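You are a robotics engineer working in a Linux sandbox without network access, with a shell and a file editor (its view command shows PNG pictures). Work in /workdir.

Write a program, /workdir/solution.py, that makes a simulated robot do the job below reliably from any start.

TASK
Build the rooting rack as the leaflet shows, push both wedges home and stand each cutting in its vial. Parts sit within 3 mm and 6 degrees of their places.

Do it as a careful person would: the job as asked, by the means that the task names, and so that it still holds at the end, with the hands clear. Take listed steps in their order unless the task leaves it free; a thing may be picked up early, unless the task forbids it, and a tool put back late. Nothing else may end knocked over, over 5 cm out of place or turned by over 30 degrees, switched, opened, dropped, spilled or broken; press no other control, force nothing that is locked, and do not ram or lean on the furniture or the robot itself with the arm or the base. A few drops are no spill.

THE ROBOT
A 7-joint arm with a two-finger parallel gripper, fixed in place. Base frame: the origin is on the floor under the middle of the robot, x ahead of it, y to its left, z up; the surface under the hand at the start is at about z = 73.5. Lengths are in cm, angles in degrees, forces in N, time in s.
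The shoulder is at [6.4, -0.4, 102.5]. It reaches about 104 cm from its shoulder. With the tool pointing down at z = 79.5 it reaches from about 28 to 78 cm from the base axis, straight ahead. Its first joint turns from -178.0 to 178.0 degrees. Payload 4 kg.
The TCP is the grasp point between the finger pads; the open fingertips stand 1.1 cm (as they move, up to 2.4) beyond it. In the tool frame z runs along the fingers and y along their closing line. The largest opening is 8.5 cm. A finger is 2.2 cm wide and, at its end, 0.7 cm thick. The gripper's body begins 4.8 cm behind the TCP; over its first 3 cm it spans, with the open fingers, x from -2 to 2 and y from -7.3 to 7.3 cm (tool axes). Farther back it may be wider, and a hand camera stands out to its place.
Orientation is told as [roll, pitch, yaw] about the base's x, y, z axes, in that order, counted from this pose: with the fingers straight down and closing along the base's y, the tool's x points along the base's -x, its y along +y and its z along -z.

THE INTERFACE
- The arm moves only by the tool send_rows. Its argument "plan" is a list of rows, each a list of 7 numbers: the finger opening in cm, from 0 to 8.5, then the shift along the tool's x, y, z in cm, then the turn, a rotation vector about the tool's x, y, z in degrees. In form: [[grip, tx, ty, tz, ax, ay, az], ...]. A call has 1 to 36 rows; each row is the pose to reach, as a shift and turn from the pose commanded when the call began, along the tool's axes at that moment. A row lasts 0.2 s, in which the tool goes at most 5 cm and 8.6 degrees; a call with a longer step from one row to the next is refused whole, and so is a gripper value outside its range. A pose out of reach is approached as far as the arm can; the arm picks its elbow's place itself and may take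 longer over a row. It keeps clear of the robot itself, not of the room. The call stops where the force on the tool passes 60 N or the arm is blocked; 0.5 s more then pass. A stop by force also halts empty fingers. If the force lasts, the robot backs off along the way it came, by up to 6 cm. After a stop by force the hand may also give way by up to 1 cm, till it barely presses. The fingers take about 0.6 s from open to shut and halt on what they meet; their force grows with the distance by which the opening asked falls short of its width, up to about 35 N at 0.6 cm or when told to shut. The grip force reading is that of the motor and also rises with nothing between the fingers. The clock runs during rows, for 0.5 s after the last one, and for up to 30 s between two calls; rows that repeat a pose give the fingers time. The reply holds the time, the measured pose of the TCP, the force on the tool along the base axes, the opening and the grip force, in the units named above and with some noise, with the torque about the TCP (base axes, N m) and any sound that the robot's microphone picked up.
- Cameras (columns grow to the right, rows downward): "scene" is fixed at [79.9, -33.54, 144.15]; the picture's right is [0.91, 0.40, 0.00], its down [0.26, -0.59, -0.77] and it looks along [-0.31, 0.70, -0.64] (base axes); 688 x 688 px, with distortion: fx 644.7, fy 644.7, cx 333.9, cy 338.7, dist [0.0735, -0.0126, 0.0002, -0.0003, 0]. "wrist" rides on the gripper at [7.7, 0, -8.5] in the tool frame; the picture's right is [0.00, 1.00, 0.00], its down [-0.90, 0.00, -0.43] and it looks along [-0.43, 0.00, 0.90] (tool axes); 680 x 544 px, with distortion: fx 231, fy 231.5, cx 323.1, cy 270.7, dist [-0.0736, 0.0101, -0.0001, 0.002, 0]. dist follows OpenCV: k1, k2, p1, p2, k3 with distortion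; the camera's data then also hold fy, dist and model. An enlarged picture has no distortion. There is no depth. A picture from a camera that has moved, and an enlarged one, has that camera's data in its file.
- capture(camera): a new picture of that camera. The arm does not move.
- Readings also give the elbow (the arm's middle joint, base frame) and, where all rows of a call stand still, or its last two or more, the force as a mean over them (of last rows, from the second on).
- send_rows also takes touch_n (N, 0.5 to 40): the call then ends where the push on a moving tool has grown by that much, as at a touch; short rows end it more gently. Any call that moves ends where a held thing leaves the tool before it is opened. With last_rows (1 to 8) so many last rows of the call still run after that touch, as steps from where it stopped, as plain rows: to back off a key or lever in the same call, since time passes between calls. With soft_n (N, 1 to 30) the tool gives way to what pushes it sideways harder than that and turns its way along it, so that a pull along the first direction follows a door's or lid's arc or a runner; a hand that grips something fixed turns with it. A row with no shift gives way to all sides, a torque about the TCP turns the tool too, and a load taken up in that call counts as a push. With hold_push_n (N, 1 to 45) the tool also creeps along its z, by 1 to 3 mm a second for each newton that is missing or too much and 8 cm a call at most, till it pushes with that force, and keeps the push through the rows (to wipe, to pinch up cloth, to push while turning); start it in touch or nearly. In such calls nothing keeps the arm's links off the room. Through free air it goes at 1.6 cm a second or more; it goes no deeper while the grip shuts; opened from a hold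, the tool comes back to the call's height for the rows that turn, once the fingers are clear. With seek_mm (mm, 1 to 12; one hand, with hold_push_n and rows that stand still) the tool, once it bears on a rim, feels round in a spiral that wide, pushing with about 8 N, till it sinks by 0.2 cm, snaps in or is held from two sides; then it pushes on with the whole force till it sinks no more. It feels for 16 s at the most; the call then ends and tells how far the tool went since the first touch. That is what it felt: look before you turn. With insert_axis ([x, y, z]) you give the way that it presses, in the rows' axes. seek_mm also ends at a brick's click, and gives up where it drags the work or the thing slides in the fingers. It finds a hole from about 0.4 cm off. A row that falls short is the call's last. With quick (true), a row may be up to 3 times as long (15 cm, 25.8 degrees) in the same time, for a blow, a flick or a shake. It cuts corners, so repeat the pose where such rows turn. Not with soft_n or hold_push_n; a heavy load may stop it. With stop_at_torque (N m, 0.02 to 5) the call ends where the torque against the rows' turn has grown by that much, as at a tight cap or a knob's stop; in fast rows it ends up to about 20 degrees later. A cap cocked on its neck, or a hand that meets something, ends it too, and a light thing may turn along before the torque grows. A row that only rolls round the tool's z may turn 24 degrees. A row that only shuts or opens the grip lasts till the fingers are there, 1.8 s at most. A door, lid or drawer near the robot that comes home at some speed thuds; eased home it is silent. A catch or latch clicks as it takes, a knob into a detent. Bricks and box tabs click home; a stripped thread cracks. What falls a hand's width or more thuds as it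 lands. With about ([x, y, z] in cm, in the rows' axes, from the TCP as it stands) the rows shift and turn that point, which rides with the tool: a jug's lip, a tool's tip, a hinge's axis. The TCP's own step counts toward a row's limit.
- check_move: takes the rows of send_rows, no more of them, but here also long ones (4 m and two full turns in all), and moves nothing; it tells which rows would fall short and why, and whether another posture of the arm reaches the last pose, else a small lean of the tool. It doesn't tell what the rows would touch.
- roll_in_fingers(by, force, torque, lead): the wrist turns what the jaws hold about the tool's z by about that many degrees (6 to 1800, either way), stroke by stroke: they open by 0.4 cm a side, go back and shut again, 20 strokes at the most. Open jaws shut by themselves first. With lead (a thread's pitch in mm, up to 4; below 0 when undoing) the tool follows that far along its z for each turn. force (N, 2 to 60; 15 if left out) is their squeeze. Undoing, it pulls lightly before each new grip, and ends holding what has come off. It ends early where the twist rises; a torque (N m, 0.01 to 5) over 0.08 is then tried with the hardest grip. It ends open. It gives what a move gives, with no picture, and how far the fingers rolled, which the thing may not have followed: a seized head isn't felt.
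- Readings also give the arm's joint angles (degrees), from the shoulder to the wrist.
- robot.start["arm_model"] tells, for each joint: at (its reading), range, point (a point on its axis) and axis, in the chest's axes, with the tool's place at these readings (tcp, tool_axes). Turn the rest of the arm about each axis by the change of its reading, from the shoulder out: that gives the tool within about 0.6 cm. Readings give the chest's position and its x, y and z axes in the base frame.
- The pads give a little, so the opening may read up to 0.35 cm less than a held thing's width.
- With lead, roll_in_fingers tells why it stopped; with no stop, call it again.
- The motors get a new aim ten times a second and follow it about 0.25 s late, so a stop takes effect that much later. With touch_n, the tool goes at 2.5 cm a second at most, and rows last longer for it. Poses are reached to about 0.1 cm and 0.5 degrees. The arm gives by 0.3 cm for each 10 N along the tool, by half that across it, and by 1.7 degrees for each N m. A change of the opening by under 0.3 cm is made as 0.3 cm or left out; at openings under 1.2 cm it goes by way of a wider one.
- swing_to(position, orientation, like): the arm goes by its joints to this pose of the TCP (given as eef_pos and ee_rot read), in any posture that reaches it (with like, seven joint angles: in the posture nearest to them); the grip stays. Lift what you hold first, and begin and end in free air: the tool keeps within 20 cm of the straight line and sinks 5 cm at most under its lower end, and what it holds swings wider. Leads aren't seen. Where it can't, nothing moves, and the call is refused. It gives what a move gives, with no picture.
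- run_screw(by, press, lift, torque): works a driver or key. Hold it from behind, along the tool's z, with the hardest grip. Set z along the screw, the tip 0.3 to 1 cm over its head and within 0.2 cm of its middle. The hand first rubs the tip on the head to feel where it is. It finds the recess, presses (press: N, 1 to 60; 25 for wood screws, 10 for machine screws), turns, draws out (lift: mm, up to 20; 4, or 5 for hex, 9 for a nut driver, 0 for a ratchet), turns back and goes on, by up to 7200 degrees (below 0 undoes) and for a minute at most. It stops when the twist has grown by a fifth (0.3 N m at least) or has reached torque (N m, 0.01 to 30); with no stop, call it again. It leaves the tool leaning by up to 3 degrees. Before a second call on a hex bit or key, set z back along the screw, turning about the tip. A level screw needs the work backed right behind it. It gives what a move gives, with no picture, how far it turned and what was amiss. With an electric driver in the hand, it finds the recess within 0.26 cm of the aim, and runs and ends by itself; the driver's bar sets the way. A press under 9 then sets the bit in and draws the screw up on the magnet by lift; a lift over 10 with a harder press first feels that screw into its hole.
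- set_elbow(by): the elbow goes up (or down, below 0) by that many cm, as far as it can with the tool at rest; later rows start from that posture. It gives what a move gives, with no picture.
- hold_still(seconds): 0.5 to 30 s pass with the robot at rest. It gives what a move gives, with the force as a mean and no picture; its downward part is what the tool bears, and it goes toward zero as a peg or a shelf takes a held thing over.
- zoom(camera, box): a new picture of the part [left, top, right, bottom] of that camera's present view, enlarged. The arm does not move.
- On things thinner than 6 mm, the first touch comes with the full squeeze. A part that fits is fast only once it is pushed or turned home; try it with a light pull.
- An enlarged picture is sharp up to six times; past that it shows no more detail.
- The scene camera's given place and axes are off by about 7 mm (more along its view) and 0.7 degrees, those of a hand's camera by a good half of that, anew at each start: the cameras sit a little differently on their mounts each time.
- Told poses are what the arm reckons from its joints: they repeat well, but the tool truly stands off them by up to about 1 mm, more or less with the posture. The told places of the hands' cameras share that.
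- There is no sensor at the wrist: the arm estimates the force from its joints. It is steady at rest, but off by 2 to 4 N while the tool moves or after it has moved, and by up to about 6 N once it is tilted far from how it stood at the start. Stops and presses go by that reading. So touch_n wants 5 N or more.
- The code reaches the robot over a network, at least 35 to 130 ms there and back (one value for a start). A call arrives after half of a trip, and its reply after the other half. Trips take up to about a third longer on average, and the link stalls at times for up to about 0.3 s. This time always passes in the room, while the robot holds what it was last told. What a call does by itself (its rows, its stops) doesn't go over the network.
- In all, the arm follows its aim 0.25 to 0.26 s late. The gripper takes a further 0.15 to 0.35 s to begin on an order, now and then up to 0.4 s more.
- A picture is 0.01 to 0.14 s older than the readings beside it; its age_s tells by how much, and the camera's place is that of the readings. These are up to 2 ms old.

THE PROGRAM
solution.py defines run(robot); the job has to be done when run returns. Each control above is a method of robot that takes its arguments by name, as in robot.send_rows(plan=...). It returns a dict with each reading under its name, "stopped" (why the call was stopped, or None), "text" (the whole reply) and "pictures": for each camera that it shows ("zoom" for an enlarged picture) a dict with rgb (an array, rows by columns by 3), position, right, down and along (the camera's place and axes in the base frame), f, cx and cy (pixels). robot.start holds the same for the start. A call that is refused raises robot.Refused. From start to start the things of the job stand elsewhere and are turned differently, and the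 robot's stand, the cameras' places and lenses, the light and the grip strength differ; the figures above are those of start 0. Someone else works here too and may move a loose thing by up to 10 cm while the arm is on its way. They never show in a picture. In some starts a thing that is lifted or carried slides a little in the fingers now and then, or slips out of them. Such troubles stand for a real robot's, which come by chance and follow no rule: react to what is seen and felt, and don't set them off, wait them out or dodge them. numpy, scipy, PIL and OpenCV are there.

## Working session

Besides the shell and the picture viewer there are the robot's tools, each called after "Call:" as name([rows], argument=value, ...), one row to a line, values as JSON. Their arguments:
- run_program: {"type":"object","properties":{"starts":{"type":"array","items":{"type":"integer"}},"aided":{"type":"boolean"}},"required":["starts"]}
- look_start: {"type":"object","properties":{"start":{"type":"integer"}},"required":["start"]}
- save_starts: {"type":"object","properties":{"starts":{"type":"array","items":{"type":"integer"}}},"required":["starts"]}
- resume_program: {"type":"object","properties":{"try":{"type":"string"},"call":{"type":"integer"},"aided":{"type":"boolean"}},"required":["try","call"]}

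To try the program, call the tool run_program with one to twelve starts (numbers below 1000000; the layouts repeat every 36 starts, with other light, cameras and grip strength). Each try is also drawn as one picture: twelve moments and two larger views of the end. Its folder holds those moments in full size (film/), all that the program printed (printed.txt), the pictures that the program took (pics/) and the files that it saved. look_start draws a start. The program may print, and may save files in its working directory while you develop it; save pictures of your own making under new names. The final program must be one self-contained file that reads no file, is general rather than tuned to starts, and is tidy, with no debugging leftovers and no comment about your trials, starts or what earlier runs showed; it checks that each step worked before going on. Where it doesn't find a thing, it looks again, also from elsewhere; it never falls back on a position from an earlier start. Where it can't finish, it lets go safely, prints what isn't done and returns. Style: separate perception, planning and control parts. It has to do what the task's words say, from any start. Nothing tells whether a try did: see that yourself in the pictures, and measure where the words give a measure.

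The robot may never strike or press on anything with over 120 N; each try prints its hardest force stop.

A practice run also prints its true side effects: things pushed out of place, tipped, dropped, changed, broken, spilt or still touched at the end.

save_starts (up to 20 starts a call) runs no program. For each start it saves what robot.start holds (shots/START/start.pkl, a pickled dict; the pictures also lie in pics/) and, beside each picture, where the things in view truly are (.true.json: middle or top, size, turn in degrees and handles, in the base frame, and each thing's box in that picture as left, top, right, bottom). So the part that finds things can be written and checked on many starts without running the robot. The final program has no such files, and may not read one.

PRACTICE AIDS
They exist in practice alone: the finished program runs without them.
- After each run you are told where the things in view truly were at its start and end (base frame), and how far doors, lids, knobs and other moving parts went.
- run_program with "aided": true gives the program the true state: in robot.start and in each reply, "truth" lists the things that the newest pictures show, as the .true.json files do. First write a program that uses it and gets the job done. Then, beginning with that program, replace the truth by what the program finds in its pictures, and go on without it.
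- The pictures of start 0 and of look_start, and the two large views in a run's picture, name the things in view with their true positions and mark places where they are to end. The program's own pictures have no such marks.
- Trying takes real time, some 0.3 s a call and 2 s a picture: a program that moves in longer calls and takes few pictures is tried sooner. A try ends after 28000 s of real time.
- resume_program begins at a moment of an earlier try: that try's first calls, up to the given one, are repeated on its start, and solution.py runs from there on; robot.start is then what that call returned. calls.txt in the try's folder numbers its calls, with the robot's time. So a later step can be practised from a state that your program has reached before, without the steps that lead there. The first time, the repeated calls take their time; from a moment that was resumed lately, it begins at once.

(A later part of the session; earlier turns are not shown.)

```bash
cd /workdir; cat src/10_kit.py src/12_kinds.py
```

```text
# ==================================================================================================
# The kit and the hand
# ==================================================================================================

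BOARD_HEIGHT = 74.4                    # over the floor, roughly; it is measured at the start
BOARD_X, BOARD_Y, TABLE_Z = (-44, 44), (-23.5, 9), -0.9
BASE_TOP, RAIL_SEAT, RAIL_TOP, SOCKET_FLOOR = 2.0, 8.0, 9.0, 0.8
MORTISE_X, SOCKETS_X, SLOT_Y = 13.8, (-9.6, -3.2, 3.2, 9.6), -3.5
VIAL_RADIUS, VIAL_LENGTH = 1.4, 11.0
RINGS = list(itertools.product((-31.0, -23.5), (-7.5, -16.0)))
TUBES = list(itertools.product((23.5, 32.0), (-7.5, -16.0)))
CHEEK_RESTS = (shift(-22.5, 1.5, 1.36), shift(22.5, 1.5, 1.36))
SLATE_REST, RAIL_REST = shift(-33.5, 2.5, 0.4), shift(0, -17.5, 1.2)


def pierced_top(half_width, z):
    """The top edges that the base and the rail share: outline, mortises and round holes."""
    return np.vstack([rectangle(span(17), span(half_width), z, 2.0)]
                     + [rectangle((x - 0.64, x + 0.64), span(1.64), z) for x in span(MORTISE_X)]
                     + [circle(1.46, z, x, count=10) for x in SOCKETS_X])


def mirrored(half_profile):
    return [(0, y, z) for y, z in half_profile] + [(0, -y, z) for y, z in half_profile[::-1]]


BASE = Shape(np.vstack([pierced_top(4.5, BASE_TOP),
                        rectangle(span(4.54), (SLOT_Y - 0.29, SLOT_Y + 0.29), BASE_TOP)]),
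             [box(span(17), span(4.5), (0, BASE_TOP))])
FIXTURES = Shape(
    np.vstack([circle(r, 1.2, x, y, 8) for x, y in RINGS for r in (1.48, 2.0)]
              + [circle(r, 5.4, x, y, 8) for x, y in TUBES for r in (1.1, 1.7)]),
    [post(2.0, (0, 1.2), x, y) for x, y in RINGS] + [post(1.7, (0, 5.4), x, y) for x, y in TUBES]
    + [box((x - 1.7, x + 1.7), (-1.3, 4.3), (0, 1.2)) for x in span(22.5)]
    + [box((-39.05, -27.95), (1.3, 3.7), (0, 1.2))]
    + [box((x - 0.5, x + 0.5), (-20.7, -14.3), (0, 1.2)) for x in span(6.4)])

# Origins: a cheek's amid its lower shoulders, a cutting's under its collar, the others' underneath.
CHEEK = Shape(
    np.vstack([prism(mirrored([(2.67, 0.03), (2.67, 5.97)]), 0.57 * X, 0.9),
               prism(mirrored([(1.6, -1), (1.6, 0)]), 0.6 * X, 0.6),
               prism(mirrored([(1.6, 6), (1.6, 8.6)]), 0.6 * X, 0.6),
               prism(mirrored([(0.64, 7), (0.64, 7.86)]), 0.6 * X, 0.6),
               rectangle(span(0.45), span(1.45), 8.75, 0.6)]),
    [box(span(0.6), span(2.7), (0, 6)), box(span(0.6), span(1.6), (-1.15, 8.75))],
    opaque=[box(span(0.58), span(2.68), (0.02, 5.98)), box(span(0.6), span(1.6), (-1, 8.6))])
SLATE = Shape(block(span(4.5), 0.25, (0, 4), 0.9), [box(span(4.5), span(0.25), (0, 4))])
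LETTERING = box(span(3.6), span(0.25), (2.0, 3.1))  # on both faces
UPSIDE_DOWN = shift(4 * Z) @ turn(Y, 180)
RAIL = Shape(np.vstack([pierced_top(2.5, 1.0), rectangle(span(17), span(2.5), 0.0, 2.0)]),
             [box(span(17), span(2.5), (0, 1))])
WEDGE_HEAD = box((-2.2, -0.4), span(0.6), (0, 2))
WEDGE = Shape(
    np.vstack([block((-2.18, -0.42), 0.58, (0.02, 1.98)), block((-0.4, 2.0), 0.6, (0, 0.8)),
               outline(np.array(mirrored([(0.4, 0.2), (0.4, 0.6)])) + 2.2 * X, 0.6)]),
    [WEDGE_HEAD, box(span(2.2), span(0.6), (0, 0.8))],
    opaque=[WEDGE_HEAD.swollen(-0.02), box((-0.5, 2.0), span(0.6), (0, 0.8)),
            box((1.9, 2.2), span(0.4), (0.2, 0.6))])
VIAL = Shape(
    np.vstack([circle(r, z)
               for r, z in ((1.4, 11), (1.2, 11), (1.08, 10.89), (1.08, 0.4), (1.4, 0.2))]),
    [post(VIAL_RADIUS, (0, VIAL_LENGTH))], [(1.4, 0.2, 11), (1.08, 0.4, 10.89)], [])
VIAL_ENDS = Shape(np.vstack([VIAL.edges, circle(1.2, 0)]), VIAL.solids, [], [])
END_FOR_END = shift(VIAL_LENGTH * Z) @ turn(Y, 180)
CORK = [post(1.45, (0, 1.3)), post(1.35, (1.2, 1.4)), post(1.05, (-0.9, 0))]
STEM = post(0.2, (-5, 5.2))
LEAF_FAN = [box(span(2.2), span(0.7), (3.2, 6.0)), box(span(1.2), span(0.7), (6.0, 7.9))]
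CUTTING = Shape(
    np.vstack([circle(r, z) for r, z in ((1.35, 1.4), (1.45, 1.3), (1.45, 0), (0.93, -1))]),
    [*CORK, STEM, *LEAF_FAN],
    [(1.45, 0, 1.3), (1.05, -0.88, 0), (0.2, -4.8, -1), (0.2, 1.4, 3.0)], [*CORK, STEM])
LEAFLET = Shape(rectangle(span(21), (0, 29.7), 0.0, 2.5), [box(span(21), (-0.5, 29.7), (-0.8, 0))])
LEAFLET_LEAN = shift(0, 0, -0.3) @ turn(X, 60)

PAD_LENGTH = 3.75
FINGERS_DOWN = np.diag([-1.0, 1.0, -1.0])   # the tool's axes at zero roll, pitch and yaw


def fingertip(opening):
    """How far the fingertips stand beyond the TCP; the fingers swing on links."""
    return np.sqrt(5.715 ** 2 - (opening / 2 - 0.52) ** 2) - 3.28


def link(a, b, half_width, half_thickness):
    a, b = np.array(a, float), np.array(b, float)
    return Solid(frame((a + b) / 2, b - a, X), (half_width, half_thickness, norm(b - a) / 2 + 0.5))


@lru_cache(maxsize=None)
def hand_solids(opening):
    """The hand in the tool frame, pads first."""
    tip, half = fingertip(opening), opening / 2
    crank = np.interp(opening, (0, 4, 8.5), (5.7, 6.3, 6.3)), -6.3 - 0.29 * opening
    finger = [box(span(1.1), (half, half + 0.7), (tip - PAD_LENGTH, tip)),
              box(span(0.75), (half + 0.7, half + 1.35), (tip - 4.2, tip - 0.65)),
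              box(span(1.4), (half + 0.15, half + 2.5), (tip - 5.6, tip - 3.9)),
              link((0, half + 2.5, tip - 5), (0, *crank), 1.7, 0.65),
              link((0, half + 0.75, tip - 4.6), (0, 1.27, -7.9), 1.95, 0.6),
              link((0, 3.5, -8.6), (0, *crank), 0.6, 0.8)]
    return [part.moved(turn(Z, side)) for part in finger for side in (0, 180)] + [
        box(span(1.5), span(2.6), (-7, -4.8)), box(span(1.5), span(4.2), (-10.2, -6.8)),
        post(3.8, (-24, -10.1)), box((-5.7, -3.4), span(1.4), (-12.5, -8.2)),
        box((3.5, 8), span(4.8), (-17.7, -13.9)), box((3.5, 7), span(0.7), (-13.3, -10.2)),
        box((6.2, 9.9), span(1.4), (-11.7, -8.1))]


@lru_cache(maxsize=None)
def hand_skin(opening):
    return np.vstack([solid.skin(0.6 if k < 4 else 1.5)
                      for k, solid in enumerate(hand_solids(opening))])


@dataclass
class Pinch:
    """A place on a part where two opposite faces can be gripped."""
    centre: tuple
    across: np.ndarray
    width: float
    depths: tuple       # how far past the centre the fingertips may reach, best first
    cost: float = 0.0


@dataclass(eq=False)
class Kind:
    """A sort of part: its shape, its colours, how it comes to rest and where it can be held."""
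    name: str
    shape: Shape
    colours: list       # (colour, the solids of that colour)
    rests: list         # poses on level ground, up to a shift and a turn about the vertical
    pinches: list
    turns: int = 1      # so many turns about its own z axis look alike; 0 for any
    slack: tuple = 0, 0  # how far it strays from such a rest: height, tilt
    is_soft: bool = False
    tumbles: tuple = ()  # further rests that a fall may leave it in


def lying(axis, angle, height):
    return shift(0, 0, height) @ turn(axis, angle)


def all_round(z, width, depths, cost=0.0):
    return [Pinch((0, 0, z), heading(angle), width, depths, cost) for angle in range(0, 180, 15)]


CHEEKS = Kind("cheek", CHEEK, [("wood", CHEEK.solids)], [lying(Y, 90, 0.6)],
              [Pinch((0, 0, 6.4), X, 1.2, (1.2,)), Pinch((0, 0, 7.8), Y, 3.2, (1.3, 0.5), 1.0),
               Pinch((0, 0, 5.0), Y, 5.4, (1.0, 0.3, -0.2), 1.5)], 2)
SLATES = Kind("slate", SLATE, [("slate", [SLATE.solids[0].swollen(0.2)])],
              [np.eye(4), lying(X, 90, 0.25), lying(Y, 90, 4.5), lying(Y, -90, 4.5)],
              [*(Pinch((x, 0, 3.0), Y, 0.5, (1.1,), 0.3 * abs(x)) for x in (0, -2, 2)),
               Pinch((0, 0, 2.0), Z, 4.0, (0.0, -0.4, -0.63, -0.92), 2.0)])
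RAILS = Kind("top rail", RAIL, [("wood", RAIL.solids)], [np.eye(4)],
             [Pinch((x, 0, 0.5), Y, 5.0, (0.9, 0.3), 0.4 * abs(x)) for x in (0, -2, 2)], 2)
WEDGES = Kind("wedge", WEDGE, [("walnut", WEDGE.solids)],
              [np.eye(4), lying(X, 90, 0.6), lying(X, -90, 0.6), lying(Y, -90, 2.2)],
              [Pinch((-1.75, 0, 1.2), Y, 1.2, (0.8, 0.4, 0.0)),
               Pinch((-0.9, 0, 1.3), Y, 1.2, (0.2,), 1.5),
               *(Pinch((x, 0, 0.6), Y, 1.2, (0.3, 0.0), 2.0) for x in (-1, 0, 1, 1.8)),
               Pinch((0, 0, 0.6), X, 4.4, (0.35, 0.2), 3.0),
               Pinch((-1.3, 0, 1), Z, 2.0, (0.2, -0.42), 2.0),
               Pinch((-1.0, 0, 1), Z, 2.0, (0.2, -0.2), 2.0)],
              tumbles=(lying(Y, 180, 2.0), lying(Y, 153.4, 1.6)))
VIALS = Kind("vial", VIAL, [("glass", VIAL.solids)], [np.eye(4), lying(X, 90, VIAL_RADIUS)],
             [*all_round(9.8, 2.8, (1.1, 0.5)), *all_round(6.5, 2.8, (1.0, 0.5), 2.0),
              *all_round(2.6, 2.8, (0.8,), 4.0)], 0)
CUTTINGS = {
    colour: Kind(f"{colour} cutting", CUTTING, [(colour, LEAF_FAN), ("wood", CORK)],
                 [lying(X, 96, 1.55)],
                 all_round(1.3, 2.9, (0.7, 0.4))
                 + [Pinch((x, 0, 0.2), Z, 2.45, (-0.35,), 3.0 + abs(x)) for x in (0, -0.5, 0.5)],
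                 0, (0.15, 8), True)
    for colour in ("purple", "green", "red", "yellow")}


@dataclass(eq=False)
class Part:
    kind: Kind
    pose: np.ndarray = None     # None while its whereabouts are unknown
    fitted: bool = False        # whether it is in its place in the rack
    hints: tuple = ()           # poses near which it may be, while it is lost
    evidence: float = 0.0       # how much speaks for it lying this way round and not the other

    def lose(self):
        self.pose, self.hints = None, (self.pose,)

    @property
    def solids(self):
        return [] if self.pose is None else moved(self.kind.shape.solids, self.pose)

    @property
    def hiders(self):
        return [] if self.pose is None else moved(self.kind.shape.opaque, self.pose)

    @property
    def points(self):
        return apply(self.pose, self.kind.shape.skin)


@dataclass
class Seat:
    """A place in the rack."""
    name: str
    kind: Kind
    pose: np.ndarray
    entry: np.ndarray           # from where the part is let go back to where it starts to go in
    mouths: list                # the points to watch as it goes in, in the part's frame
    short: tuple = 0, 0, 0      # from its place to where it is let go, if it is pressed home after
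    part: Part = None           # the part that sits in it

    def poses(self, base):
        count = self.kind.turns or 24
        return np.array([base @ self.pose @ turn(Z, 360 * k / count) for k in range(count)])

    def goals(self, base):
        return self.poses(base @ shift(self.short))

    def miss(self, base, pose):
        """How far the middle of a part at this pose is from its place, and how far it is turned."""
        middle = self.kind.shape.skin.mean(0) * Z
        distance = norm(apply(pose, middle) - apply(base @ self.pose, middle))
        if self.kind.turns:
            return distance, min(gap(goal, pose)[1] for goal in self.poses(base))
        return distance, angle_between(pose[:3, 2], Z)

    def takes(self, base, pose):
        distance, angle = self.miss(base, pose)
        return distance < 0.35 + 1.35 * norm(self.short) and angle < 6


def rack_seats(leaf_order):
    """The rack's places in the leaflet's order."""
    sides = (("left", -1), ("right", 1))
    return [
        *(Seat(f"{name} cheek", CHEEKS, shift(side * MORTISE_X, 0, BASE_TOP), 1.15 * Z, [2 * Z])
          for name, side in sides),
        Seat("slate", SLATES, shift(0, SLOT_Y, SOCKET_FLOOR), (BASE_TOP - SOCKET_FLOOR) * Z,
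             [2 * Z]),
        Seat("top rail", RAILS, shift(0, 0, RAIL_SEAT), 2.75 * Z,
             [x * X + 2 * Z for x in span(MORTISE_X)]),
        *(Seat(f"{name} wedge", WEDGES, shift(side * 14.0, 0, RAIL_TOP) @ turn(Z, 90 + 90 * side),
               0.9 * side * X, [-X], 1.7 * side * X) for name, side in sides),
        *(Seat(f"vial {k + 1}", VIALS, shift(x, 0, SOCKET_FLOOR), (RAIL_TOP - SOCKET_FLOOR) * Z,
               [11 * Z]) for k, x in enumerate(SOCKETS_X)),
        *(Seat(f"{colour} cutting", CUTTINGS[colour], shift(x, 0, SOCKET_FLOOR + VIAL_LENGTH),
               4.8 * Z, [Z]) for colour, x in zip(leaf_order, SOCKETS_X))]


ABOVE_VIALS = 12.5  # the height at which the hand passes over everything loose
BLANKET = box(span(70), (-70, 32), (-5, ABOVE_VIALS - 2.8))
OFF_TABLE = [box(span(70), (-60, -26.2), span(30)), box((52, 70), span(60), span(30)),
             box((-70, -52), span(60), span(30))]


class Bench:
    """What is known of the things on the table."""

    GROUND = [box(BOARD_X, BOARD_Y, (-3, 0)), box(span(70), (-25, 70), (-5, TABLE_Z))]
    FENCE = [box(span(5), (-30, 70), (-5, 90)).moved(shift(x, 0, 0)) for x in span(74)]

    def __init__(self):
        self.base, self.leaflet, self.reference = np.eye(4), None, None
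        self.parts = [*(Part(CHEEKS, rest) for rest in CHEEK_RESTS), Part(SLATES, SLATE_REST),
                      Part(RAILS, RAIL_REST), *map(Part, [WEDGES] * 2 + [VIALS] * 4),
                      *map(Part, CUTTINGS.values())]

    def of(self, kinds):
        return [part for part in self.parts if not kinds or part.kind in kinds]

    def loose(self, *kinds):
        return [part for part in self.of(kinds) if not part.fitted]

    def known(self, *kinds):
        return [part for part in self.loose(*kinds) if part.pose is not None]

    def fitted(self, *kinds):
        return [part for part in self.of(kinds) if part.fitted]

    def lost(self):
        """The parts to look for, the plainest to see first."""
        return sorted((part for part in self.parts if part.pose is None),
                      key=lambda part: (part.kind is VIALS, part.kind is WEDGES))

    def accept(self, seat, part):
        part.pose = min(seat.poses(self.base), key=lambda pose: gap(pose, part.pose)[1])
        part.fitted, seat.part = True, part

    def rack(self, *without):
        return [*moved(BASE.solids, self.base),
                *(solid for part in self.fitted() if part not in without for solid in part.solids)]

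    def rack_top(self):
        """The parts into which the next part goes, as one shape."""
        pieces = [(part.kind.shape, part.pose) for part in self.fitted(CHEEKS, RAILS, VIALS)]
        pieces += [] if self.fitted(RAILS) else [(BASE, self.base)]
        return Shape(np.vstack([apply(pose, shape.edges) for shape, pose in pieces]),
                     [solid for shape, pose in pieces for solid in moved(shape.opaque, pose)])

    def move_rack(self, by):
        self.base = by @ self.base
        for part in self.fitted():
            part.pose = by @ part.pose

    def clutter(self, *without):
        """Everything else that stands about; glass, which topples, gets a wider berth."""
        return [*self.FENCE, *FIXTURES.solids, *moved(LEAFLET.solids, self.leaflet),
                *(solid.swollen(0.4 * (part.kind is VIALS)) for part in self.loose()
                  if part not in without for solid in part.solids)]

    def solids(self, *without):
        return [*self.GROUND, *self.rack(*without), *self.clutter(*without)]

    def obstacles(self, *without):
        """What a travelling hand avoids; loose things may have been moved to anywhere."""
        return [BLANKET, *self.solids(*without)]

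    def hiders(self, *without):
        return [*moved(BASE.solids, self.base), *FIXTURES.solids,
                *(solid for part in self.parts if part not in without for solid in part.hiders)]
```

```bash
cd /workdir; cat src/34_transfers.py
```

```text
# ==================================================================================================
# Planning: grasps and transfers
# ==================================================================================================

PLAY = 1.2          # by so much the fingers open wider than a part
LOCKED = 3.0        # the width across a cheek and the head of a wedge that is home
REGRASP = 8.0       # the cost of putting a part down and taking it up again
AWKWARD = 9.0       # the cost from which a transfer is better made in two stages


@lru_cache(maxsize=None)
def hand_sweep(width):
    """The room that the hand takes up, open and shut on a part of this width."""
    shut = hand_skin(width)
    return np.vstack([hand_skin(width + PLAY), shut[shut[:, 2] > -3]]) if width else shut


def purchase(kind, tools, width):
    """For each tool pose, the area of the part that the ends of the pads cover."""
    pad = np.array([(x, 0, fingertip(width) - back)
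                    for x in np.arange(-1.05, 1.1, 0.1) for back in np.arange(0.05, 2, 0.1)])
    return 0.01 * (distance_from(kind.shape.solids, carried(tools, pad)) < 0).sum(1)


@lru_cache(maxsize=None)
def grasps_of(kind):
    """The tool poses in the part's frame that fit round it, with their widths and costs."""
    grasps = []
    for pinch in kind.pinches:
        square = unit(np.cross(pinch.across, Z if pinch.across[2] == 0 else X))
        tools, costs = [], []
        for angle, side, (rank, depth) in itertools.product(
                range(0, 360, 10), (1, -1), enumerate(pinch.depths)):
            z = turn(pinch.across, angle)[:3, :3] @ square
            tools.append(frame(pinch.centre + (depth - fingertip(pinch.width)) * z, z,
                               side * np.cross(pinch.across, z)))
            costs.append(pinch.cost + 0.5 * rank)
        skin = hand_sweep(pinch.width)
        pads = (skin[:, 2] > -1.5) & (np.abs(skin[:, 1]) < pinch.width / 2 + 0.2)
        room = clearance(carried(np.array(tools), skin[~pads]), kind.shape.solids, 0.3)
        costs = costs + 6 * np.maximum(0, 1 - purchase(kind, np.array(tools), pinch.width) / 0.7)
        grasps += [(tool, pinch.width, cost)
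                   for tool, cost, free in zip(tools, costs, room > 0.12) if free]
    return tuple(map(np.array, zip(*grasps)))


@dataclass
class Transfer:
    """A way of taking a part to a goal."""
    part: Part
    grasp: np.ndarray       # the tool in the part's frame
    width: float
    goal: np.ndarray
    pick: np.ndarray        # the arm's postures at either end
    place: np.ndarray
    cost: float
    seat: Seat = None       # None for a move that only puts the part somewhere else
    is_retreat: bool = False


@dataclass
class Nudge:
    """A way of pushing a part that cannot be gripped where it lies, with the fingers shut."""
    part: Part
    tool: np.ndarray        # where the push starts, in the part's frame
    posture: np.ndarray
    stroke: np.ndarray      # how the tool moves from there
    goal: np.ndarray        # roughly where that takes the part


def first(options):
    """The first of the options that is not None, if any."""
    return next(filter(None, options), None)


def hover_height(tools, width):
    """How far over each tool pose the hand is clear of everything loose."""
    tips = np.array([(x, 0, fingertip(width)) for x in span(1.1)])
    return np.maximum(4.0, ABOVE_VIALS - carried(tools, tips)[..., 2].min(1))


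class Planner:
    """Chooses grasps, and the moves that have to come first where a part cannot go directly."""

    def __init__(self, arm, bench):
        self.arm, self.bench = arm, bench
        self.shunned = []   # tool poses at which the hand has been hindered
        self.staged = set()  # parts that have been put down again to spare the arm an awkward move

    @property
    def kinematics(self):
        return self.arm.kinematics

    def stations(self, tools, widths, without, entry=None):
        """The posture for each tool pose and what it costs; infinite where the hand cannot be.

        With an entry the pose is one of letting go: the hand comes that way and draws back.
        """
        postures, costs = np.zeros((len(tools), 7)), np.full(len(tools), np.inf)
        tilt = np.degrees(np.arccos(np.clip(-tools[:, 2, 2], -1, 1)))
        mishaps = sum(((np.abs(tools - pose) < (0.25, 0.25, 0.25, 1.5)).all((1, 2))
                       for pose in self.shunned), np.zeros(len(tools)))
        ways, skew, shortfall = [(0 * Z, 0)], 0.3, 1.0
        if entry is not None:
            ways, skew, shortfall = [*ways, (entry / 2, 0), (entry, 0), (0 * Z, 3)], 1.0, 0.1
        usable = (tilt < 82) & (np.abs(tools[:, 2, 1]) < skew) & (mishaps < 3)
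        solids = self.bench.solids(*without)
        for width in set(widths):
            at, skin = np.flatnonzero(usable & (widths == width)), hand_sweep(width)
            room = np.ones(len(at))
            for offset, back in ways:
                if len(at):
                    poses = shift(offset) @ tools[at] @ shift(0, 0, -back)
                    room = np.minimum(room, self.room(poses, skin, without))
                    at, room = at[room > 0.2], room[room > 0.2]
            if not len(at):
                continue
            postures[at], valid = self.kinematics.solve(tools[at])
            above = tools[at].copy()
            above[:, :3, 3] += (hover_height(above, width)[:, None] * Z if entry is None
                                else entry + 3 * Z)
            q, reached = self.kinematics.follow(above, postures[at], 6, tolerance=shortfall)
            valid &= (reached & (np.abs(q - postures[at]).max(1) < 40)
                      & (arm_clearance(self.kinematics, postures[at], solids) > 0.5))
            cost = (4 * (1 - room) ** 2 + (tilt[at] / 50) ** 2 + (tilt[at] / 70) ** 10
                    + self.kinematics.strain(postures[at]) + self.kinematics.strain(q)
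                    + 2 * mishaps[at])
            costs[at] = np.where(valid, cost, np.inf)
        return postures, costs

    def room(self, tools, skin, without):
        """The hand's clearance; the ground and the rack are better known than the rest."""
        points, bench = carried(tools, skin), self.bench
        return np.min([np.interp(clearance(points, bench.GROUND, 0.4), (0, 0.2, 0.4), (0, 0.2, 1)),
                       2.5 * clearance(points, bench.rack(*without), 0.4),
                       clearance(points, bench.clutter(*without), 1.0)], 0)

    def swing_cost(self, starts, ends):
        """Grows with the joints' travel, and as the hand strays from over the board on the way."""
        midway = (starts + ends) / 2
        return np.abs(ends - starts).max(1) / 200 + straying(self.kinematics, midway) / 4

    def vacant(self, goals, part, *ignored):
        """Those of the goals at which the part would meet nothing loose."""
        strays = [solid for other in self.bench.loose() if other not in (part, *ignored)
                  for solid in other.solids]
        return goals[clearance(carried(goals, part.kind.shape.skin), strays) > 0.5]

    def transfers(self, part, goals, entry, ignored=()):
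        """The ways of taking a part to one of the goals with a single grasp, best first."""
        grasps, widths, costs = grasps_of(part.kind)
        without = part, *ignored
        goals = self.vacant(goals, *without)
        picks, pick_costs = self.stations(part.pose @ grasps, widths, without)
        ranked = [k for k in np.argsort(costs + pick_costs) if np.isfinite(pick_costs[k])]
        found = []
        while ranked and len(goals):
            if found and min(t.cost for t in found) < (costs + pick_costs)[ranked[0]] + 1.5:
                break
            batch, ranked = np.split(ranked, [max(8, 500 // len(goals))])
            k, j = np.array(list(itertools.product(batch, range(len(goals))))).T
            places, place_costs = self.stations(goals[j] @ grasps[k], widths[k], without, entry)
            total = (costs + pick_costs)[k] + place_costs + self.swing_cost(picks[k], places)
            found += [Transfer(part, grasps[k[i]], widths[k[i]], goals[j[i]], picks[k[i]],
                               places[i], total[i]) for i in np.flatnonzero(np.isfinite(total))]
            ranked = list(ranked)
        return sorted(found, key=lambda transfer: transfer.cost)

    def free_spots(self, part, rest):
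        """Poses for setting a part down on the board, well away from the work still to come."""
        places = ground_grid((-40, 40), (-20, 4), 0, 2.0).reshape(-1, 3)
        centred = shift(-apply(rest, part.kind.shape.skin.mean(0)) * (1, 1, 0)) @ rest
        things = [s for s in self.bench.solids(part) if s not in self.bench.GROUND]
        waiting = self.bench.loose(CHEEKS, SLATES, RAILS, WEDGES, VIALS)
        needed = BASE.solids + [s for other in waiting if other is not part for s in other.solids]
        stretch = norm((places - self.kinematics.shoulder)[:, :2], axis=1)
        merit = (0.5 * np.minimum(distance_from(needed, places + Z), 10)
                 + 0.4 * np.minimum(distance_from(OFF_TABLE, places), 12)
                 - 0.3 * np.abs(stretch - 50).clip(10))
        spots = []
        for yaw in range(0, 360, 30):
            poses = np.array([shift(place) @ turn(Z, yaw) @ centred for place in places])
            points = carried(poses, part.kind.shape.skin[::3])
            room = clearance(points, things, 4.0)
            inside = box(BOARD_X, BOARD_Y, span(99)).distance(points).max(1) < -1.0
            score = np.where(inside & (room > 0.8), merit + room, -np.inf)
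            for _ in range(2):
                best = np.argmax(score)
                if np.isfinite(score[best]):
                    spots.append(poses[best])
                score[norm(places - places[best], axis=1) < 8] = -np.inf
        return np.array(spots).reshape(-1, 4, 4)

    def aside(self, part, depth=1):
        """A transfer that gets a part out of the way, or first one that hinders this."""
        rest = max(part.kind.rests, key=lambda rest: rest[2, :3] @ part.pose[2, :3])
        spots = self.free_spots(part, rest)
        spots = spots[norm(spots[:, :3, 3] - part.pose[:3, 3], axis=1) > 6]
        return (first(self.transfers(part, spots, Z))
                or (self.clearing(part, spots, Z, depth - 1) if depth and len(spots) else None))

    def blockers(self, part, goals, entry):
        """The loose things that have to make way before a part can go to one of the goals."""
        ends = np.array([part.points.mean(0), goals[0, :3, 3]])
        away = {other: distance_from(other.solids, ends).min()
                for other in self.bench.known(VIALS, WEDGES, *CUTTINGS.values())
                if other is not part}
        suspects = [other for other in sorted(away, key=away.get)[:4] if away[other] < 14]
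        enough = []
        if not suspects or not self.transfers(part, goals, entry, suspects):
            return
        for count in range(1, len(suspects) + 1):
            for group in itertools.combinations(suspects, count):
                is_least = not any(smaller.issubset(group) for smaller in enough)
                if is_least and self.transfers(part, goals, entry, group):
                    enough.append(set(group))
                    yield from group

    def clearing(self, part, goals, entry, depth=1):
        """A transfer that takes away something loose that is in the way."""
        return first(self.aside(other, depth) for other in self.blockers(part, goals, entry))

    def staging(self, part, goals, entry):
        """The first of the transfers that take a part to a goal by way of putting it down."""
        grasps, widths, costs = grasps_of(part.kind)

        def costs_at(poses, entry=None):
            return np.array([self.stations(pose @ grasps, widths, [part], entry)[1]
                             for pose in poses])

        at_start, goals = costs_at([part.pose]), self.vacant(goals, part)
        spots = np.concatenate([self.free_spots(part, rest) for rest in part.kind.rests])
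        if np.isinf(at_start).all() or not len(spots) or not len(goals):
            return None
        at_spot, onward = costs_at(spots), costs_at(goals, entry).min(0)
        for _ in range(3):  # what remains to do from each spot, and with each grasp
            remains = (at_spot + costs + onward).min(1)
            onward = np.minimum(onward, (at_spot + REGRASP + remains[:, None]).min(0))
        total = (at_start + costs + at_spot).min(1) + remains
        ways = ((move.cost + remains[k], move) for k in np.argsort(total) if total[k] < np.inf
                for move in self.transfers(part, spots[[k]], Z)[:1])
        return min(itertools.islice(ways, 8), key=lambda way: way[0], default=(0, None))[1]

    def pressing(self, seat, part, width):
        """The tool pose and posture in which the fingers hold a wedge's head against its cheek."""
        tips = np.array([frame((-0.7, 0, 0.95 + 0.6 * abs(lean)), lean * Y - Z, side * Y)
                         for lean in np.linspace(-1.8, 1.8, 25) for side in (1, -1)])
        tools = self.bench.base @ seat.pose @ tips @ shift(0, 0, -fingertip(LOCKED))
        postures, costs = self.stations(tools, np.full(len(tools), width), [part])
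        best = np.argmin(costs + np.abs(postures - self.arm.joints).max(1) / 400)
        return (tools[best], postures[best]) if costs[best] < np.inf else None

    def pushers(self, part, middle, way):
        """Poses of the shut hand just behind a part that is to be pushed one way."""
        poses, backed = [], np.array([shift(-back * way) for back in np.arange(0.8, 4, 0.2)])
        outward = unit((middle - self.kinematics.shoulder) * (1, 1, 0))
        middle = middle + min(0.4, part.points[:, 2].max() - middle[2] - 0.25) * Z
        for side, lean in itertools.product(range(0, 360, 90), (0, 0.15, 0.4)):
            tip = frame(middle, lean * outward - Z, heading(bearing(way) + side))
            tools = backed @ tip @ shift(0, 0, -fingertip(0))
            clear = clearance(carried(tools, hand_skin(0)), part.solids) > 0.14
            poses += [tools[np.argmax(clear)]] if clear.any() else []
        return np.array(poses).reshape(-1, 4, 4)

    def nudging(self, part):
        """A push that gets a part to where the fingers fit round it."""
        shape, (grasps, widths, costs) = part.kind.shape, grasps_of(part.kind)
        body = part.solids[0].pose[:3, 3]
        things = [solid for solid in self.bench.solids(part) if solid not in self.bench.GROUND]
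        along = bearing(apply(part.pose, np.ptp(shape.skin, axis=0) ** 4) - part.pose[:3, 3])
        best = np.inf, None
        for angle, distance in itertools.product(range(0, 360, 30), (2.0, 3.5, 5.0)):
            way = heading(along + angle)
            path = np.array([shift(d * way) @ part.pose for d in np.linspace(0, distance, 6)])
            room = clearance(carried(path, shape.skin), things)
            jam = max(0, min(room[0], 0) - room.min())
            tools = self.pushers(part, body, way)
            if jam > 0.8 or not len(tools):
                continue
            jam += max(0, -clearance(carried(path, shape.solids[0].skin(0.5)), things).min())
            shut, stroke = np.zeros(len(tools)), (distance + 0.3) * way
            postures, start_costs = self.stations(tools, shut, [part])
            cost = start_costs + self.stations(shift(stroke) @ tools, shut, [part])[1]
            k = np.argmin(cost)
            cost = cost[k] + 0.3 * distance + 6 * jam + abs(np.sin(np.radians(angle)))
            if cost < best[0]:
                cost += (costs + self.stations(path[-1] @ grasps, widths, [part])[1]).min()
            if cost < best[0]:
                best = cost, Nudge(part, inv(part.pose) @ tools[k], postures[k], stroke, path[-1])
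        return best[1]

    def next_move(self, seat):
        """The next transfer or nudge towards filling the seat; None if there is none."""
        parts, goals = self.bench.known(seat.kind), seat.goals(self.bench.base)
        parts.sort(key=lambda part: norm(part.pose[:3, 3] - goals[0, :3, 3]))
        direct, moves = [], (first(self.transfers(part, goals, seat.entry)) for part in parts)
        for move in filter(None, moves):
            direct.append(replace(move, seat=seat))
            if move.cost < AWKWARD or move.part in self.staged:
                return direct[-1]
        if direct:
            move = min(direct, key=lambda move: move.cost)
            self.staged.add(move.part)
            staging = self.staging(move.part, goals, seat.entry)
            return staging if staging and staging.cost < move.cost - 3 else move
        blockers = (other for part in parts for other in self.blockers(part, goals, seat.entry))
        return (first(helper(part, goals, seat.entry)
                      for helper in (self.clearing, self.staging) for part in parts)
                or first(self.nudging(part) for part in itertools.chain(blockers, parts)
                         if part.kind is not VIALS))

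    def onward(self, move, goals=None, drop=0.0):
        """The best way on with the grasp that the hand has; None if there is none."""
        if goals is None:
            goals = move.seat.goals(self.bench.base) if move.seat else move.goal[None]
        tools, entry = shift(drop * Z) @ goals @ move.grasp, move.seat.entry if move.seat else Z
        places, costs = self.stations(tools, np.full(len(goals), move.width), [move.part], entry)
        best = np.argmin(costs + 2 * self.swing_cost(self.arm.joints, places))
        return replace(move, goal=goals[best], place=places[best]) if costs[best] < np.inf else None

    def retreat(self, move):
        """A way of putting down the part in the hand; at a pinch, back where it was taken up."""
        back = replace(move, seat=None, goal=move.part.hints[0], place=move.pick, is_retreat=True)
        spots = np.concatenate([self.free_spots(move.part, rest) for rest in move.part.kind.rests])
        return first(self.onward(back, spots, drop) for drop in (0, 0.8, 1.6) if len(spots)) or back
```

```bash
cd /workdir; cat src/20_fitting.py src/40_control.py
```

```text
# ==================================================================================================
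# Perception: pictures and edge fitting
# ==================================================================================================

class View:
    """A picture with its camera, and the hand as it stood then."""

    def __init__(self, picture, camera, reading):
        self.rgb = np.asarray(picture["rgb"], np.float32)
        self.size = np.array(self.rgb.shape[1::-1])
        self.focal = np.array([picture["f"], picture.get("fy", picture["f"])])
        self.centre = np.array([picture["cx"], picture["cy"]]) - 0.5
        self.distortion = picture.get("dist", np.zeros(5))
        axes = Rotation.from_matrix(np.c_[picture["right"], picture["down"], picture["along"]])
        self.told = rigid(axes.as_matrix(), picture["position"]), told_tool(reading)
        self.name, self.opening = camera, round(reading["grip_width"], 1)
        self.camera, self.tool = self.told

    def locate(self, board, mount_error):
        """Puts the view into the board frame."""
        self.camera, self.tool = inv(board) @ self.told[0] @ mount_error, inv(board) @ self.told[1]
        return self

    def silhouette(self, solids):
        mask = np.zeros(self.rgb.shape[:2], np.uint8)
        for solid in solids:
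            local = apply(inv(self.camera), solid.skin(1.5))
            local = local[(local[:, 2] > 1) & (norm(local[:, :2], axis=1) < 2.3 * local[:, 2])]
            if len(local):
                cv2.fillConvexPoly(mask, cv2.convexHull(np.int32(np.rint(self.pixels(local)))), 1)
        return mask

    @property
    def eye(self):
        return self.camera[:3, 3]

    def pixels(self, local):
        """Where points given in the camera's axes appear."""
        k1, k2, p1, p2, k3 = self.distortion
        xy = np.clip(local[..., :2] / np.maximum(local[..., 2:], 1e-3), -2.5, 2.5)
        x, y = xy[..., 0], xy[..., 1]
        r2 = x * x + y * y
        radial = 1 + r2 * (k1 + r2 * (k2 + r2 * k3))
        return np.stack([x * radial + 2 * p1 * x * y + p2 * (r2 + 2 * x * x),
                         y * radial + 2 * p2 * x * y + p1 * (r2 + 2 * y * y)],
                        -1) * self.focal + self.centre

    def project(self, points):
        return self.pixels(apply(inv(self.camera), points))

    def shows(self, points, hiders=()):
        """Which points lie inside the picture, and neither behind the hand nor behind a hider."""
        local = apply(inv(self.camera), points)
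        uv = self.pixels(local)
        seen = (local[..., 2] > 2) & (uv > 3).all(-1) & (uv < self.size - 4).all(-1)
        hand = hand_solids(self.opening)
        if self.name == "wrist":  # it sees all that is between the fingers, and not its own housing
            hand = hand_solids(self.opening + 0.4)[:-4]
        for solid in [*(solid.swollen(0.08) for solid in moved(hand, self.tool)), *hiders]:
            seen[seen] = ~solid.hides(self.eye, points[seen])
        return seen


def told_tool(reading):
    rotation = Rotation.from_euler("xyz", reading["ee_rot"], degrees=True).as_matrix()
    return rigid(rotation @ FINGERS_DOWN, reading["eef_pos"])


def sample(image, uv):
    """The image's values at the given pixels."""
    flat = np.asarray(uv, np.float32).reshape(-1, 2)
    padded = np.resize(flat, (-(-len(flat) // 1024), 1024, 2))
    values = cv2.remap(image, padded, None, cv2.INTER_LINEAR, borderMode=cv2.BORDER_REPLICATE)
    return values.reshape(padded.size // 2, -1)[:len(flat)].reshape(uv.shape[:-1] + image.shape[2:])


def visible_pieces(view, shape, pose, hiders=()):
    """The pieces of a shape's edges that a view shows in full."""
    pieces = shape.pieces(apply(inv(pose), view.eye))
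    probes = apply(pose, pieces[:, ::3])
    seen = view.shows(probes, [*hiders, *moved(shape.opaque, pose)]).all(1)
    ends = view.project(probes)
    return pieces[seen & (norm(ends[:, 0] - ends[:, -1], axis=1) > 1.5)]


REACH = 40      # samples to either side of a model edge
CONTRAST = 7.0  # grey levels of an edge that is just plain to see


def scan_edges(view, curves, x, spread):
    """Looks for the picture's edges across each model piece.

    Gives how each piece moves with the parameters and, for each place across it, where the nearest
    edge is and how plain; all in samples, whose size in pixels comes last.
    """
    uv = view.pixels(curves(x))
    normal = unit(np.gradient(uv, axis=1)[..., ::-1] * (1, -1))
    rate = np.stack([((view.pixels(curves(x + step)) - uv) * normal).sum(-1).mean(1) / 1e-3
                     for step in 1e-3 * np.eye(len(x))], 1)
    size = np.maximum(0.6, 2.5 * norm(rate * spread, axis=1) / REACH)
    across = size[:, None, None] * np.arange(-REACH, REACH + 1)
    profile = sample(view.rgb, uv[:, :, None] + normal[:, :, None] * across[..., None]).mean(1)
    slope = 3.0 * norm(ndimage.gaussian_filter1d(profile, 1.5, axis=1, order=1), axis=2)
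    before, after = np.roll(slope, 1, 1), np.roll(slope, -1, 1)
    peak = ((slope > before) & (slope >= after) & (slope > 0.5 * CONTRAST)
            & (slope > 0.3 * ndimage.maximum_filter1d(slope, 11, axis=1)))
    peak[:, [0, -1]], slope[:, [0, -1]] = True, 0
    place = np.arange(-REACH, REACH + 1) + np.clip(
        0.5 * (before - after) / (before - 2 * slope + after - 1e-9), -0.5, 0.5)
    nearest = tuple(ndimage.distance_transform_edt(~peak, (1e3, 1), False, True))
    plain = slope ** 2 / (slope ** 2 + CONTRAST ** 2)
    return rate / size[:, None], place[nearest], plain[nearest], size


def align(sightings, spread, guesses=120, rounds=3, trust=3.0):
    """Finds the parameters that lay model edges on the pictures' edges.

    A sighting is a view and a function from the parameters to edge pieces in that camera's axes.
    The parameters are expected within about their spread of zero; the more trust in that, the less
    they follow weak evidence. Gives them, and the share of the pieces that an edge supports.
    """
    spread, random = np.asarray(spread, float), np.random.default_rng(0)
    x, support = np.zeros(len(spread)), 0.0
    for narrow in 0.3 ** np.arange(rounds):
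        scans = [scan_edges(view, curves, x, spread * narrow)
                 for view, curves in sightings]
        rate, place, plain, _ = (np.concatenate(column) for column in zip(*scans))
        rows, prior = np.arange(len(rate)), np.diag(trust / spread ** 2)
        moments = (rate[:, :, None] * rate[:, None, :]).reshape(len(rate), -1)
        steps = random.normal(size=(guesses if narrow == 1 else 12, len(x))) * spread * narrow
        steps[0] = 0
        for width in (7, 5, 4, 3, 2, 1.6, 1.6, 1.6):
            offset = steps @ rate.T
            at = np.clip(np.rint(offset).astype(int) + REACH, 0, 2 * REACH)
            miss = place[rows, at] - offset
            weight = plain[rows, at] * np.exp(-0.5 * (miss / width) ** 2)
            stiffness = (weight @ moments).reshape(-1, len(x), len(x)) + prior
            pull = (weight * miss) @ rate - (x + steps) @ prior
            steps += np.linalg.solve(stiffness, pull[..., None])[..., 0]
        best = np.argmax(weight.sum(1) - 0.5 * (((x + steps) / spread) ** 2).sum(1))
        x, support = x + steps[best], weight[best].mean()
    return x, support


def fit_pose(views, shape, pose, spread, hiders=(), axes=None, **search):
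    """Refines a shape's pose; gives it with its support, which is NaN if too little is in view.

    The spread is the expected error along and about the axes of the pose `axes`, which by default
    is the shape's own. A zero holds that freedom still.
    """
    axes, spread = pose if axes is None else axes, np.asarray(spread, float)
    free = np.eye(6)[spread > 0]

    def posed(x):
        return axes @ twist(x @ free) @ inv(axes) @ pose

    def sighting(view, pieces):
        return view, lambda x: apply(inv(view.camera) @ posed(x), pieces)

    shown = [(view, visible_pieces(view, shape, pose, hiders)) for view in views]
    sightings = [sighting(view, pieces) for view, pieces in shown if len(pieces)]
    if sum(len(pieces) for _, pieces in shown) < 8:
        return pose, np.nan
    x, support = align(sightings, spread[spread > 0], **search)
    return posed(x), support


def best_fit(fits):
    """The first of several (pose, support), unless a later one is clearly better."""
    return max(enumerate(fits), key=lambda fit: np.nan_to_num(fit[1][1]) - 0.06 * bool(fit[0]))[1]


# ==================================================================================================
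# Control
# ==================================================================================================

class Setback(Exception):
    """A step did not work out; the job looks again and retries."""


class Hindered(Setback):
    """The hand could not get to where it was meant to go."""


class GiveUp(Exception):
    """The job cannot be finished."""


class Arm:
    """Moves the hand and takes pictures, all in the board frame."""

    def __init__(self, robot):
        self.robot, self.reading, self.opening = robot, robot.start, 8.5
        self.hold = None    # "firm" or "light" while something is carried
        self.mount_errors = {"wrist": np.eye(4), "scene": np.eye(4)}
        self.told_aim, self.readings = told_tool(robot.start), 1
        self.set_board(np.eye(4))

    def set_board(self, board):
        start = self.robot.start
        chest = rigid(np.transpose(start["chest axes"]), start["chest position"])
        self.board, self.kinematics = board, Kinematics(start["arm_model"], inv(board) @ chest)

    @property
    def tool(self):
        return inv(self.board) @ told_tool(self.reading)

    @property
    def aim(self):
        """The pose last commanded, from which the next rows count."""
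        return inv(self.board) @ self.told_aim

    @property
    def joints(self):
        return np.array(self.reading["joint angles"])

    @property
    def width(self):
        return self.reading["grip_width"]

    @property
    def feels_something(self):
        return self.width > 0.15 and self.reading["grasp_force"] > 0.35

    def locate(self, view):
        return view.locate(self.board, self.mount_errors[view.name])

    def view(self, picture, camera):
        return self.locate(View(picture, camera, self.reading))

    def look(self, camera="wrist"):
        return self.view(self.robot.capture(camera=camera)["pictures"][camera], camera)

    def zoom(self, view, points):
        """An enlarged picture of the part of the present view in which the points lie."""
        uv = np.clip(view.project(points), 0, view.size)
        low, high = uv.min(0), uv.max(0)
        half = np.clip((0.55 * (high - low) / view.size).max(), 0.085, 0.5) * view.size
        middle = np.clip((low + high) / 2, half, view.size - half)
        bounds = [int(edge) for edge in (*(middle - half), *(middle + half))]
        picture = self.robot.zoom(camera=view.name, box=bounds)["pictures"]["zoom"]
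        return self.view(picture, view.name)

    def note(self, reading, expected, may_touch=False):
        """Takes in a reading; tells whether the move ended at a touch."""
        self.reading, stopped = reading, reading["stopped"]
        lag = untwist(inv(expected) @ told_tool(reading))  # poses scatter, so the aim is averaged
        self.readings = 1 if norm(lag[:3]) > 0.2 or norm(lag[3:]) > 1 else min(self.readings + 1, 6)
        self.told_aim = expected @ twist(lag / self.readings)
        if self.hold == "firm" and not self.feels_something:
            raise Setback("it slipped out of the fingers")
        if stopped and not may_touch:
            raise Hindered(f"the arm was {stopped}")
        return bool(stopped)

    def send(self, steps, **options):
        plan = [[float(self.opening), *map(float, step)] for step in steps]
        reading = self.robot.send_rows(plan=plan, **options)
        return self.note(reading, self.told_aim @ twist(steps[-1]),
                         may_touch="touch_n" in options or not np.any(steps))

    def trace(self, poses, stride=4.0, **options):
        """Takes the tool through closely spaced poses; tells whether it ended at a touch."""
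        poses = list(poses)
        while poses:
            origin, steps = inv(self.aim), [np.zeros(6)]
            while poses and len(steps) < 30 and norm(steps[-1][3:]) < 130:
                step = untwist(origin @ poses.pop(0))
                change = step - steps[-1]
                count = int(max(norm(change[:3]) / stride, norm(change[3:]) / 8.2)) + 1
                steps += list(np.linspace(steps[-1], step, count + 1)[1:])
            if self.send(steps[1:], **options):
                return True
        return False

    def glide(self, goal, stride=2.0, **options):
        """Moves in a straight line."""
        start = self.aim
        step = untwist(inv(start) @ goal)
        count = int(max(norm(step[:3]) / stride, norm(step[3:]) / 5)) + 1
        return self.trace([start @ twist(step * (k + 1) / count) for k in range(count)], **options)

    def grip(self, opening):
        self.opening, self.hold = opening, None
        self.send([np.zeros(6)] * 2)

    def grip_gently(self, width):
        """Shuts on a soft thing by one least step from just clear of it.

        Jaws that go on from a touch, or that are held well short of their aim, bite hard.
        """
        for clear in width + np.array([0.045] * 5 + [0.0, -0.08]):
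            self.grip(width + 0.6)
            self.grip(clear + 0.045)
            if self.width > clear:
                self.grip(min(self.width, self.opening) - 0.2)
                if self.reading["grasp_force"] > 0.8:
                    return

    def swing(self, posture, splits=3):
        """Goes by the joints, in halves where the whole way is refused."""
        told = self.board @ self.kinematics.forward(posture[None])[0][0]
        angles = Rotation.from_matrix(told[:3, :3] @ FINGERS_DOWN).as_euler("xyz", degrees=True)
        try:
            self.note(self.robot.swing_to(position=told[:3, 3].tolist(), like=posture.tolist(),
                                          orientation=angles.tolist()), told)
        except self.robot.Refused:
            if np.abs(posture - self.joints).max() < 30 or not splits:
                self.trace(self.kinematics.forward(between(self.joints, posture))[0])
            else:
                self.swing((self.joints + posture) / 2, splits - 1)
                self.swing(posture, splits - 1)

    def travel(self, posture, points, solids):
        """Takes the arm to a posture, keeping the points (tool frame) clear of the solids."""
        route = plan_route(self.kinematics, self.joints, posture, points, solids, self.hold)
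        if route is None:
            raise Hindered("no free way for the arm")
        for stage in route:
            change = np.abs(stage - self.joints)
            if change[[0, 2, 4, 6]].max() > 20:
                self.swing(stage)
            elif change.max() > 0.5:
                self.trace(self.kinematics.forward(between(self.joints, stage))[0])
```

```bash
cd /workdir; ls runs/062_start1886 | head -30; cat runs/062_start1886/printed.txt; grep -n "PRINT\|STEP\|SEATED" runs/062_start1886/log.txt | cut -c1-170 | head -150
```

```text
calls.txt
film
film.png
fits.pkl
log.txt
piccalls.pkl
pics
printed.txt
search199.pkl
search400.pkl
search430.pkl
search458.pkl
search488.pkl
search516.pkl
search546.pkl
search866.pkl
search94.pkl
solution.py
state1029.pkl
state1037.pkl
state128.pkl
state164.pkl
state180.pkl
state239.pkl
state25.pkl
state274.pkl
state286.pkl
state320.pkl
state332.pkl
state336.pkl
DROP cheek [22.45  1.39 14.72]
right cheek: it slipped out of the fingers
DROP top rail [  0.02 -17.45   6.  ]
top rail: it slipped out of the fingers
left wedge: the hand was held up
left wedge: the hand was held up
left wedge: the hand was held up
left wedge: the hand was held up
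left wedge: the hand was held up
left wedge: the wedge did not go home
left wedge: the wedge does not sit in its place
left wedge: the wedge lies otherwise than it seemed
left wedge: no wedge is to be had
left wedge: the wedge lies otherwise than it seemed
left wedge: no room for the fingers at the wedge
left wedge: no wedge is to be had
left wedge: no room for the fingers at the wedge
left wedge: no wedge is to be had
green cutting: the green cutting has slid in the fingers
green cutting: the green cutting does not sit in its place
right wedge: it has eased out
Not done: nothing
calls 1059 real 2560 t 1726.9
39:#25 STEP left cheek real 176
88:#58 SEATED left cheek [0.06 0.08]
90:#59 STEP left cheek real 261
91:#59 STEP right cheek real 261
110:#70 PRINT DROP cheek [22.45  1.39 14.72]
113:#72 PRINT right cheek: it slipped out of the fingers
117:#75 STEP right cheek real 287
186:#127 SEATED right cheek [0.05 0.1 ]
188:#128 STEP right cheek real 421
189:#128 STEP slate real 421
241:#163 SEATED slate [0.03 0.16]
243:#164 STEP slate real 493
244:#164 STEP top rail real 493
264:#175 PRINT DROP top rail [  0.02 -17.45   6.  ]
267:#177 PRINT top rail: it slipped out of the fingers
271:#180 STEP top rail real 519
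345:#238 SEATED top rail [0.04 0.14]
347:#239 STEP top rail real 632
348:#239 STEP left wedge real 632
444:#273 SEATED left wedge [1.71 0.06]
446:#274 STEP left wedge real 717
463:#286 SEATED left wedge [0.03 0.04]
464:#286 STEP right wedge real 754
559:#319 SEATED right wedge [1.7  0.02]
561:#320 STEP right wedge real 844
578:#332 SEATED right wedge [0.02 0.02]
579:#332 STEP left wedge real 867
583:#335 PRINT left wedge: the hand was held up
585:#336 STEP left wedge real 873
589:#339 PRINT left wedge: the hand was held up
591:#340 STEP left wedge real 880
596:#344 PRINT left wedge: the hand was held up
598:#345 STEP left wedge real 887
603:#349 PRINT left wedge: the hand was held up
605:#350 STEP left wedge real 898
610:#354 PRINT left wedge: the hand was held up
612:#355 STEP left wedge real 905
629:#367 SEATED left wedge [0.25 0.83]
630:#367 PRINT left wedge: the wedge did not go home
632:#368 STEP left wedge real 937
648:#379 SEATED left wedge False
649:#379 PRINT left wedge: the wedge does not sit in its place
651:#380 STEP left wedge real 956
741:#411 STEP left wedge real 1042
827:#437 PRINT left wedge: the wedge lies otherwise than it seemed
829:#438 STEP left wedge real 1123
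831:#438 PRINT left wedge: no wedge is to be had
833:#439 STEP left wedge real 1132
887:#462 PRINT left wedge: the wedge lies otherwise than it seemed
889:#463 STEP left wedge real 1204
924:#467 PRINT left wedge: no room for the fingers at the wedge
926:#468 STEP left wedge real 1223
928:#468 PRINT left wedge: no wedge is to be had
930:#469 STEP left wedge real 1228
1016:#495 PRINT left wedge: no room for the fingers at the wedge
1018:#496 STEP left wedge real 1296
1020:#496 PRINT left wedge: no wedge is to be had
1022:#497 STEP left wedge real 1302
1112:#527 STEP left wedge real 1394
1231:#581 SEATED left wedge [1.64 0.75]
1233:#582 STEP left wedge real 1501
1250:#594 SEATED left wedge [0.03 0.05]
1251:#594 STEP vial 1 real 1530
1294:#627 SEATED vial 1 [0.02 0.07]
1296:#628 STEP vial 1 real 1619
1297:#628 STEP vial 2 real 1619
1340:#661 SEATED vial 2 [0.03 0.03]
1342:#662 STEP vial 2 real 1722
1343:#662 STEP vial 3 real 1722
1385:#695 SEATED vial 3 [0.03 0.12]
1387:#696 STEP vial 3 real 1816
1388:#696 STEP vial 4 real 1816
1430:#729 SEATED vial 4 [0.04 0.19]
1432:#730 STEP vial 4 real 1908
1433:#730 STEP purple cutting real 1908
1461:#755 STEP purple cutting real 1980
1516:#798 SEATED purple cutting [0.03 0.04]
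1518:#799 STEP purple cutting real 2059
1519:#799 STEP green cutting real 2059
1543:#820 PRINT green cutting: the green cutting has slid in the fingers
1545:#821 STEP green cutting real 2114
1573:#843 SEATED green cutting False
1574:#843 PRINT green cutting: the green cutting does not sit in its place
1576:#844 STEP green cutting real 2167
1622:#890 STEP green cutting real 2263
1670:#927 SEATED green cutting [0.01 0.03]
1672:#928 STEP green cutting real 2328
1673:#928 STEP red cutting real 2328
1722:#965 SEATED red cutting [0.02 0.1 ]
1724:#966 STEP red cutting real 2400
1725:#966 STEP yellow cutting real 2400
1752:#990 STEP yellow cutting real 2455
1801:#1028 SEATED yellow cutting [0.02 0.06]
1803:#1029 STEP yellow cutting real 2510
1815:#1037 SEATED right wedge [0.28 1.82]
1816:#1037 PRINT right wedge: it has eased out
1817:#1037 STEP right wedge real 2518
1833:#1048 SEATED right wedge [0.07 1.61]
1845:#1056 SEATED left wedge [0.19 1.38]
1849:#1059 PRINT Not done: nothing
1850:#1059 PRINT calls 1059 real 2560 t 1726.9
```

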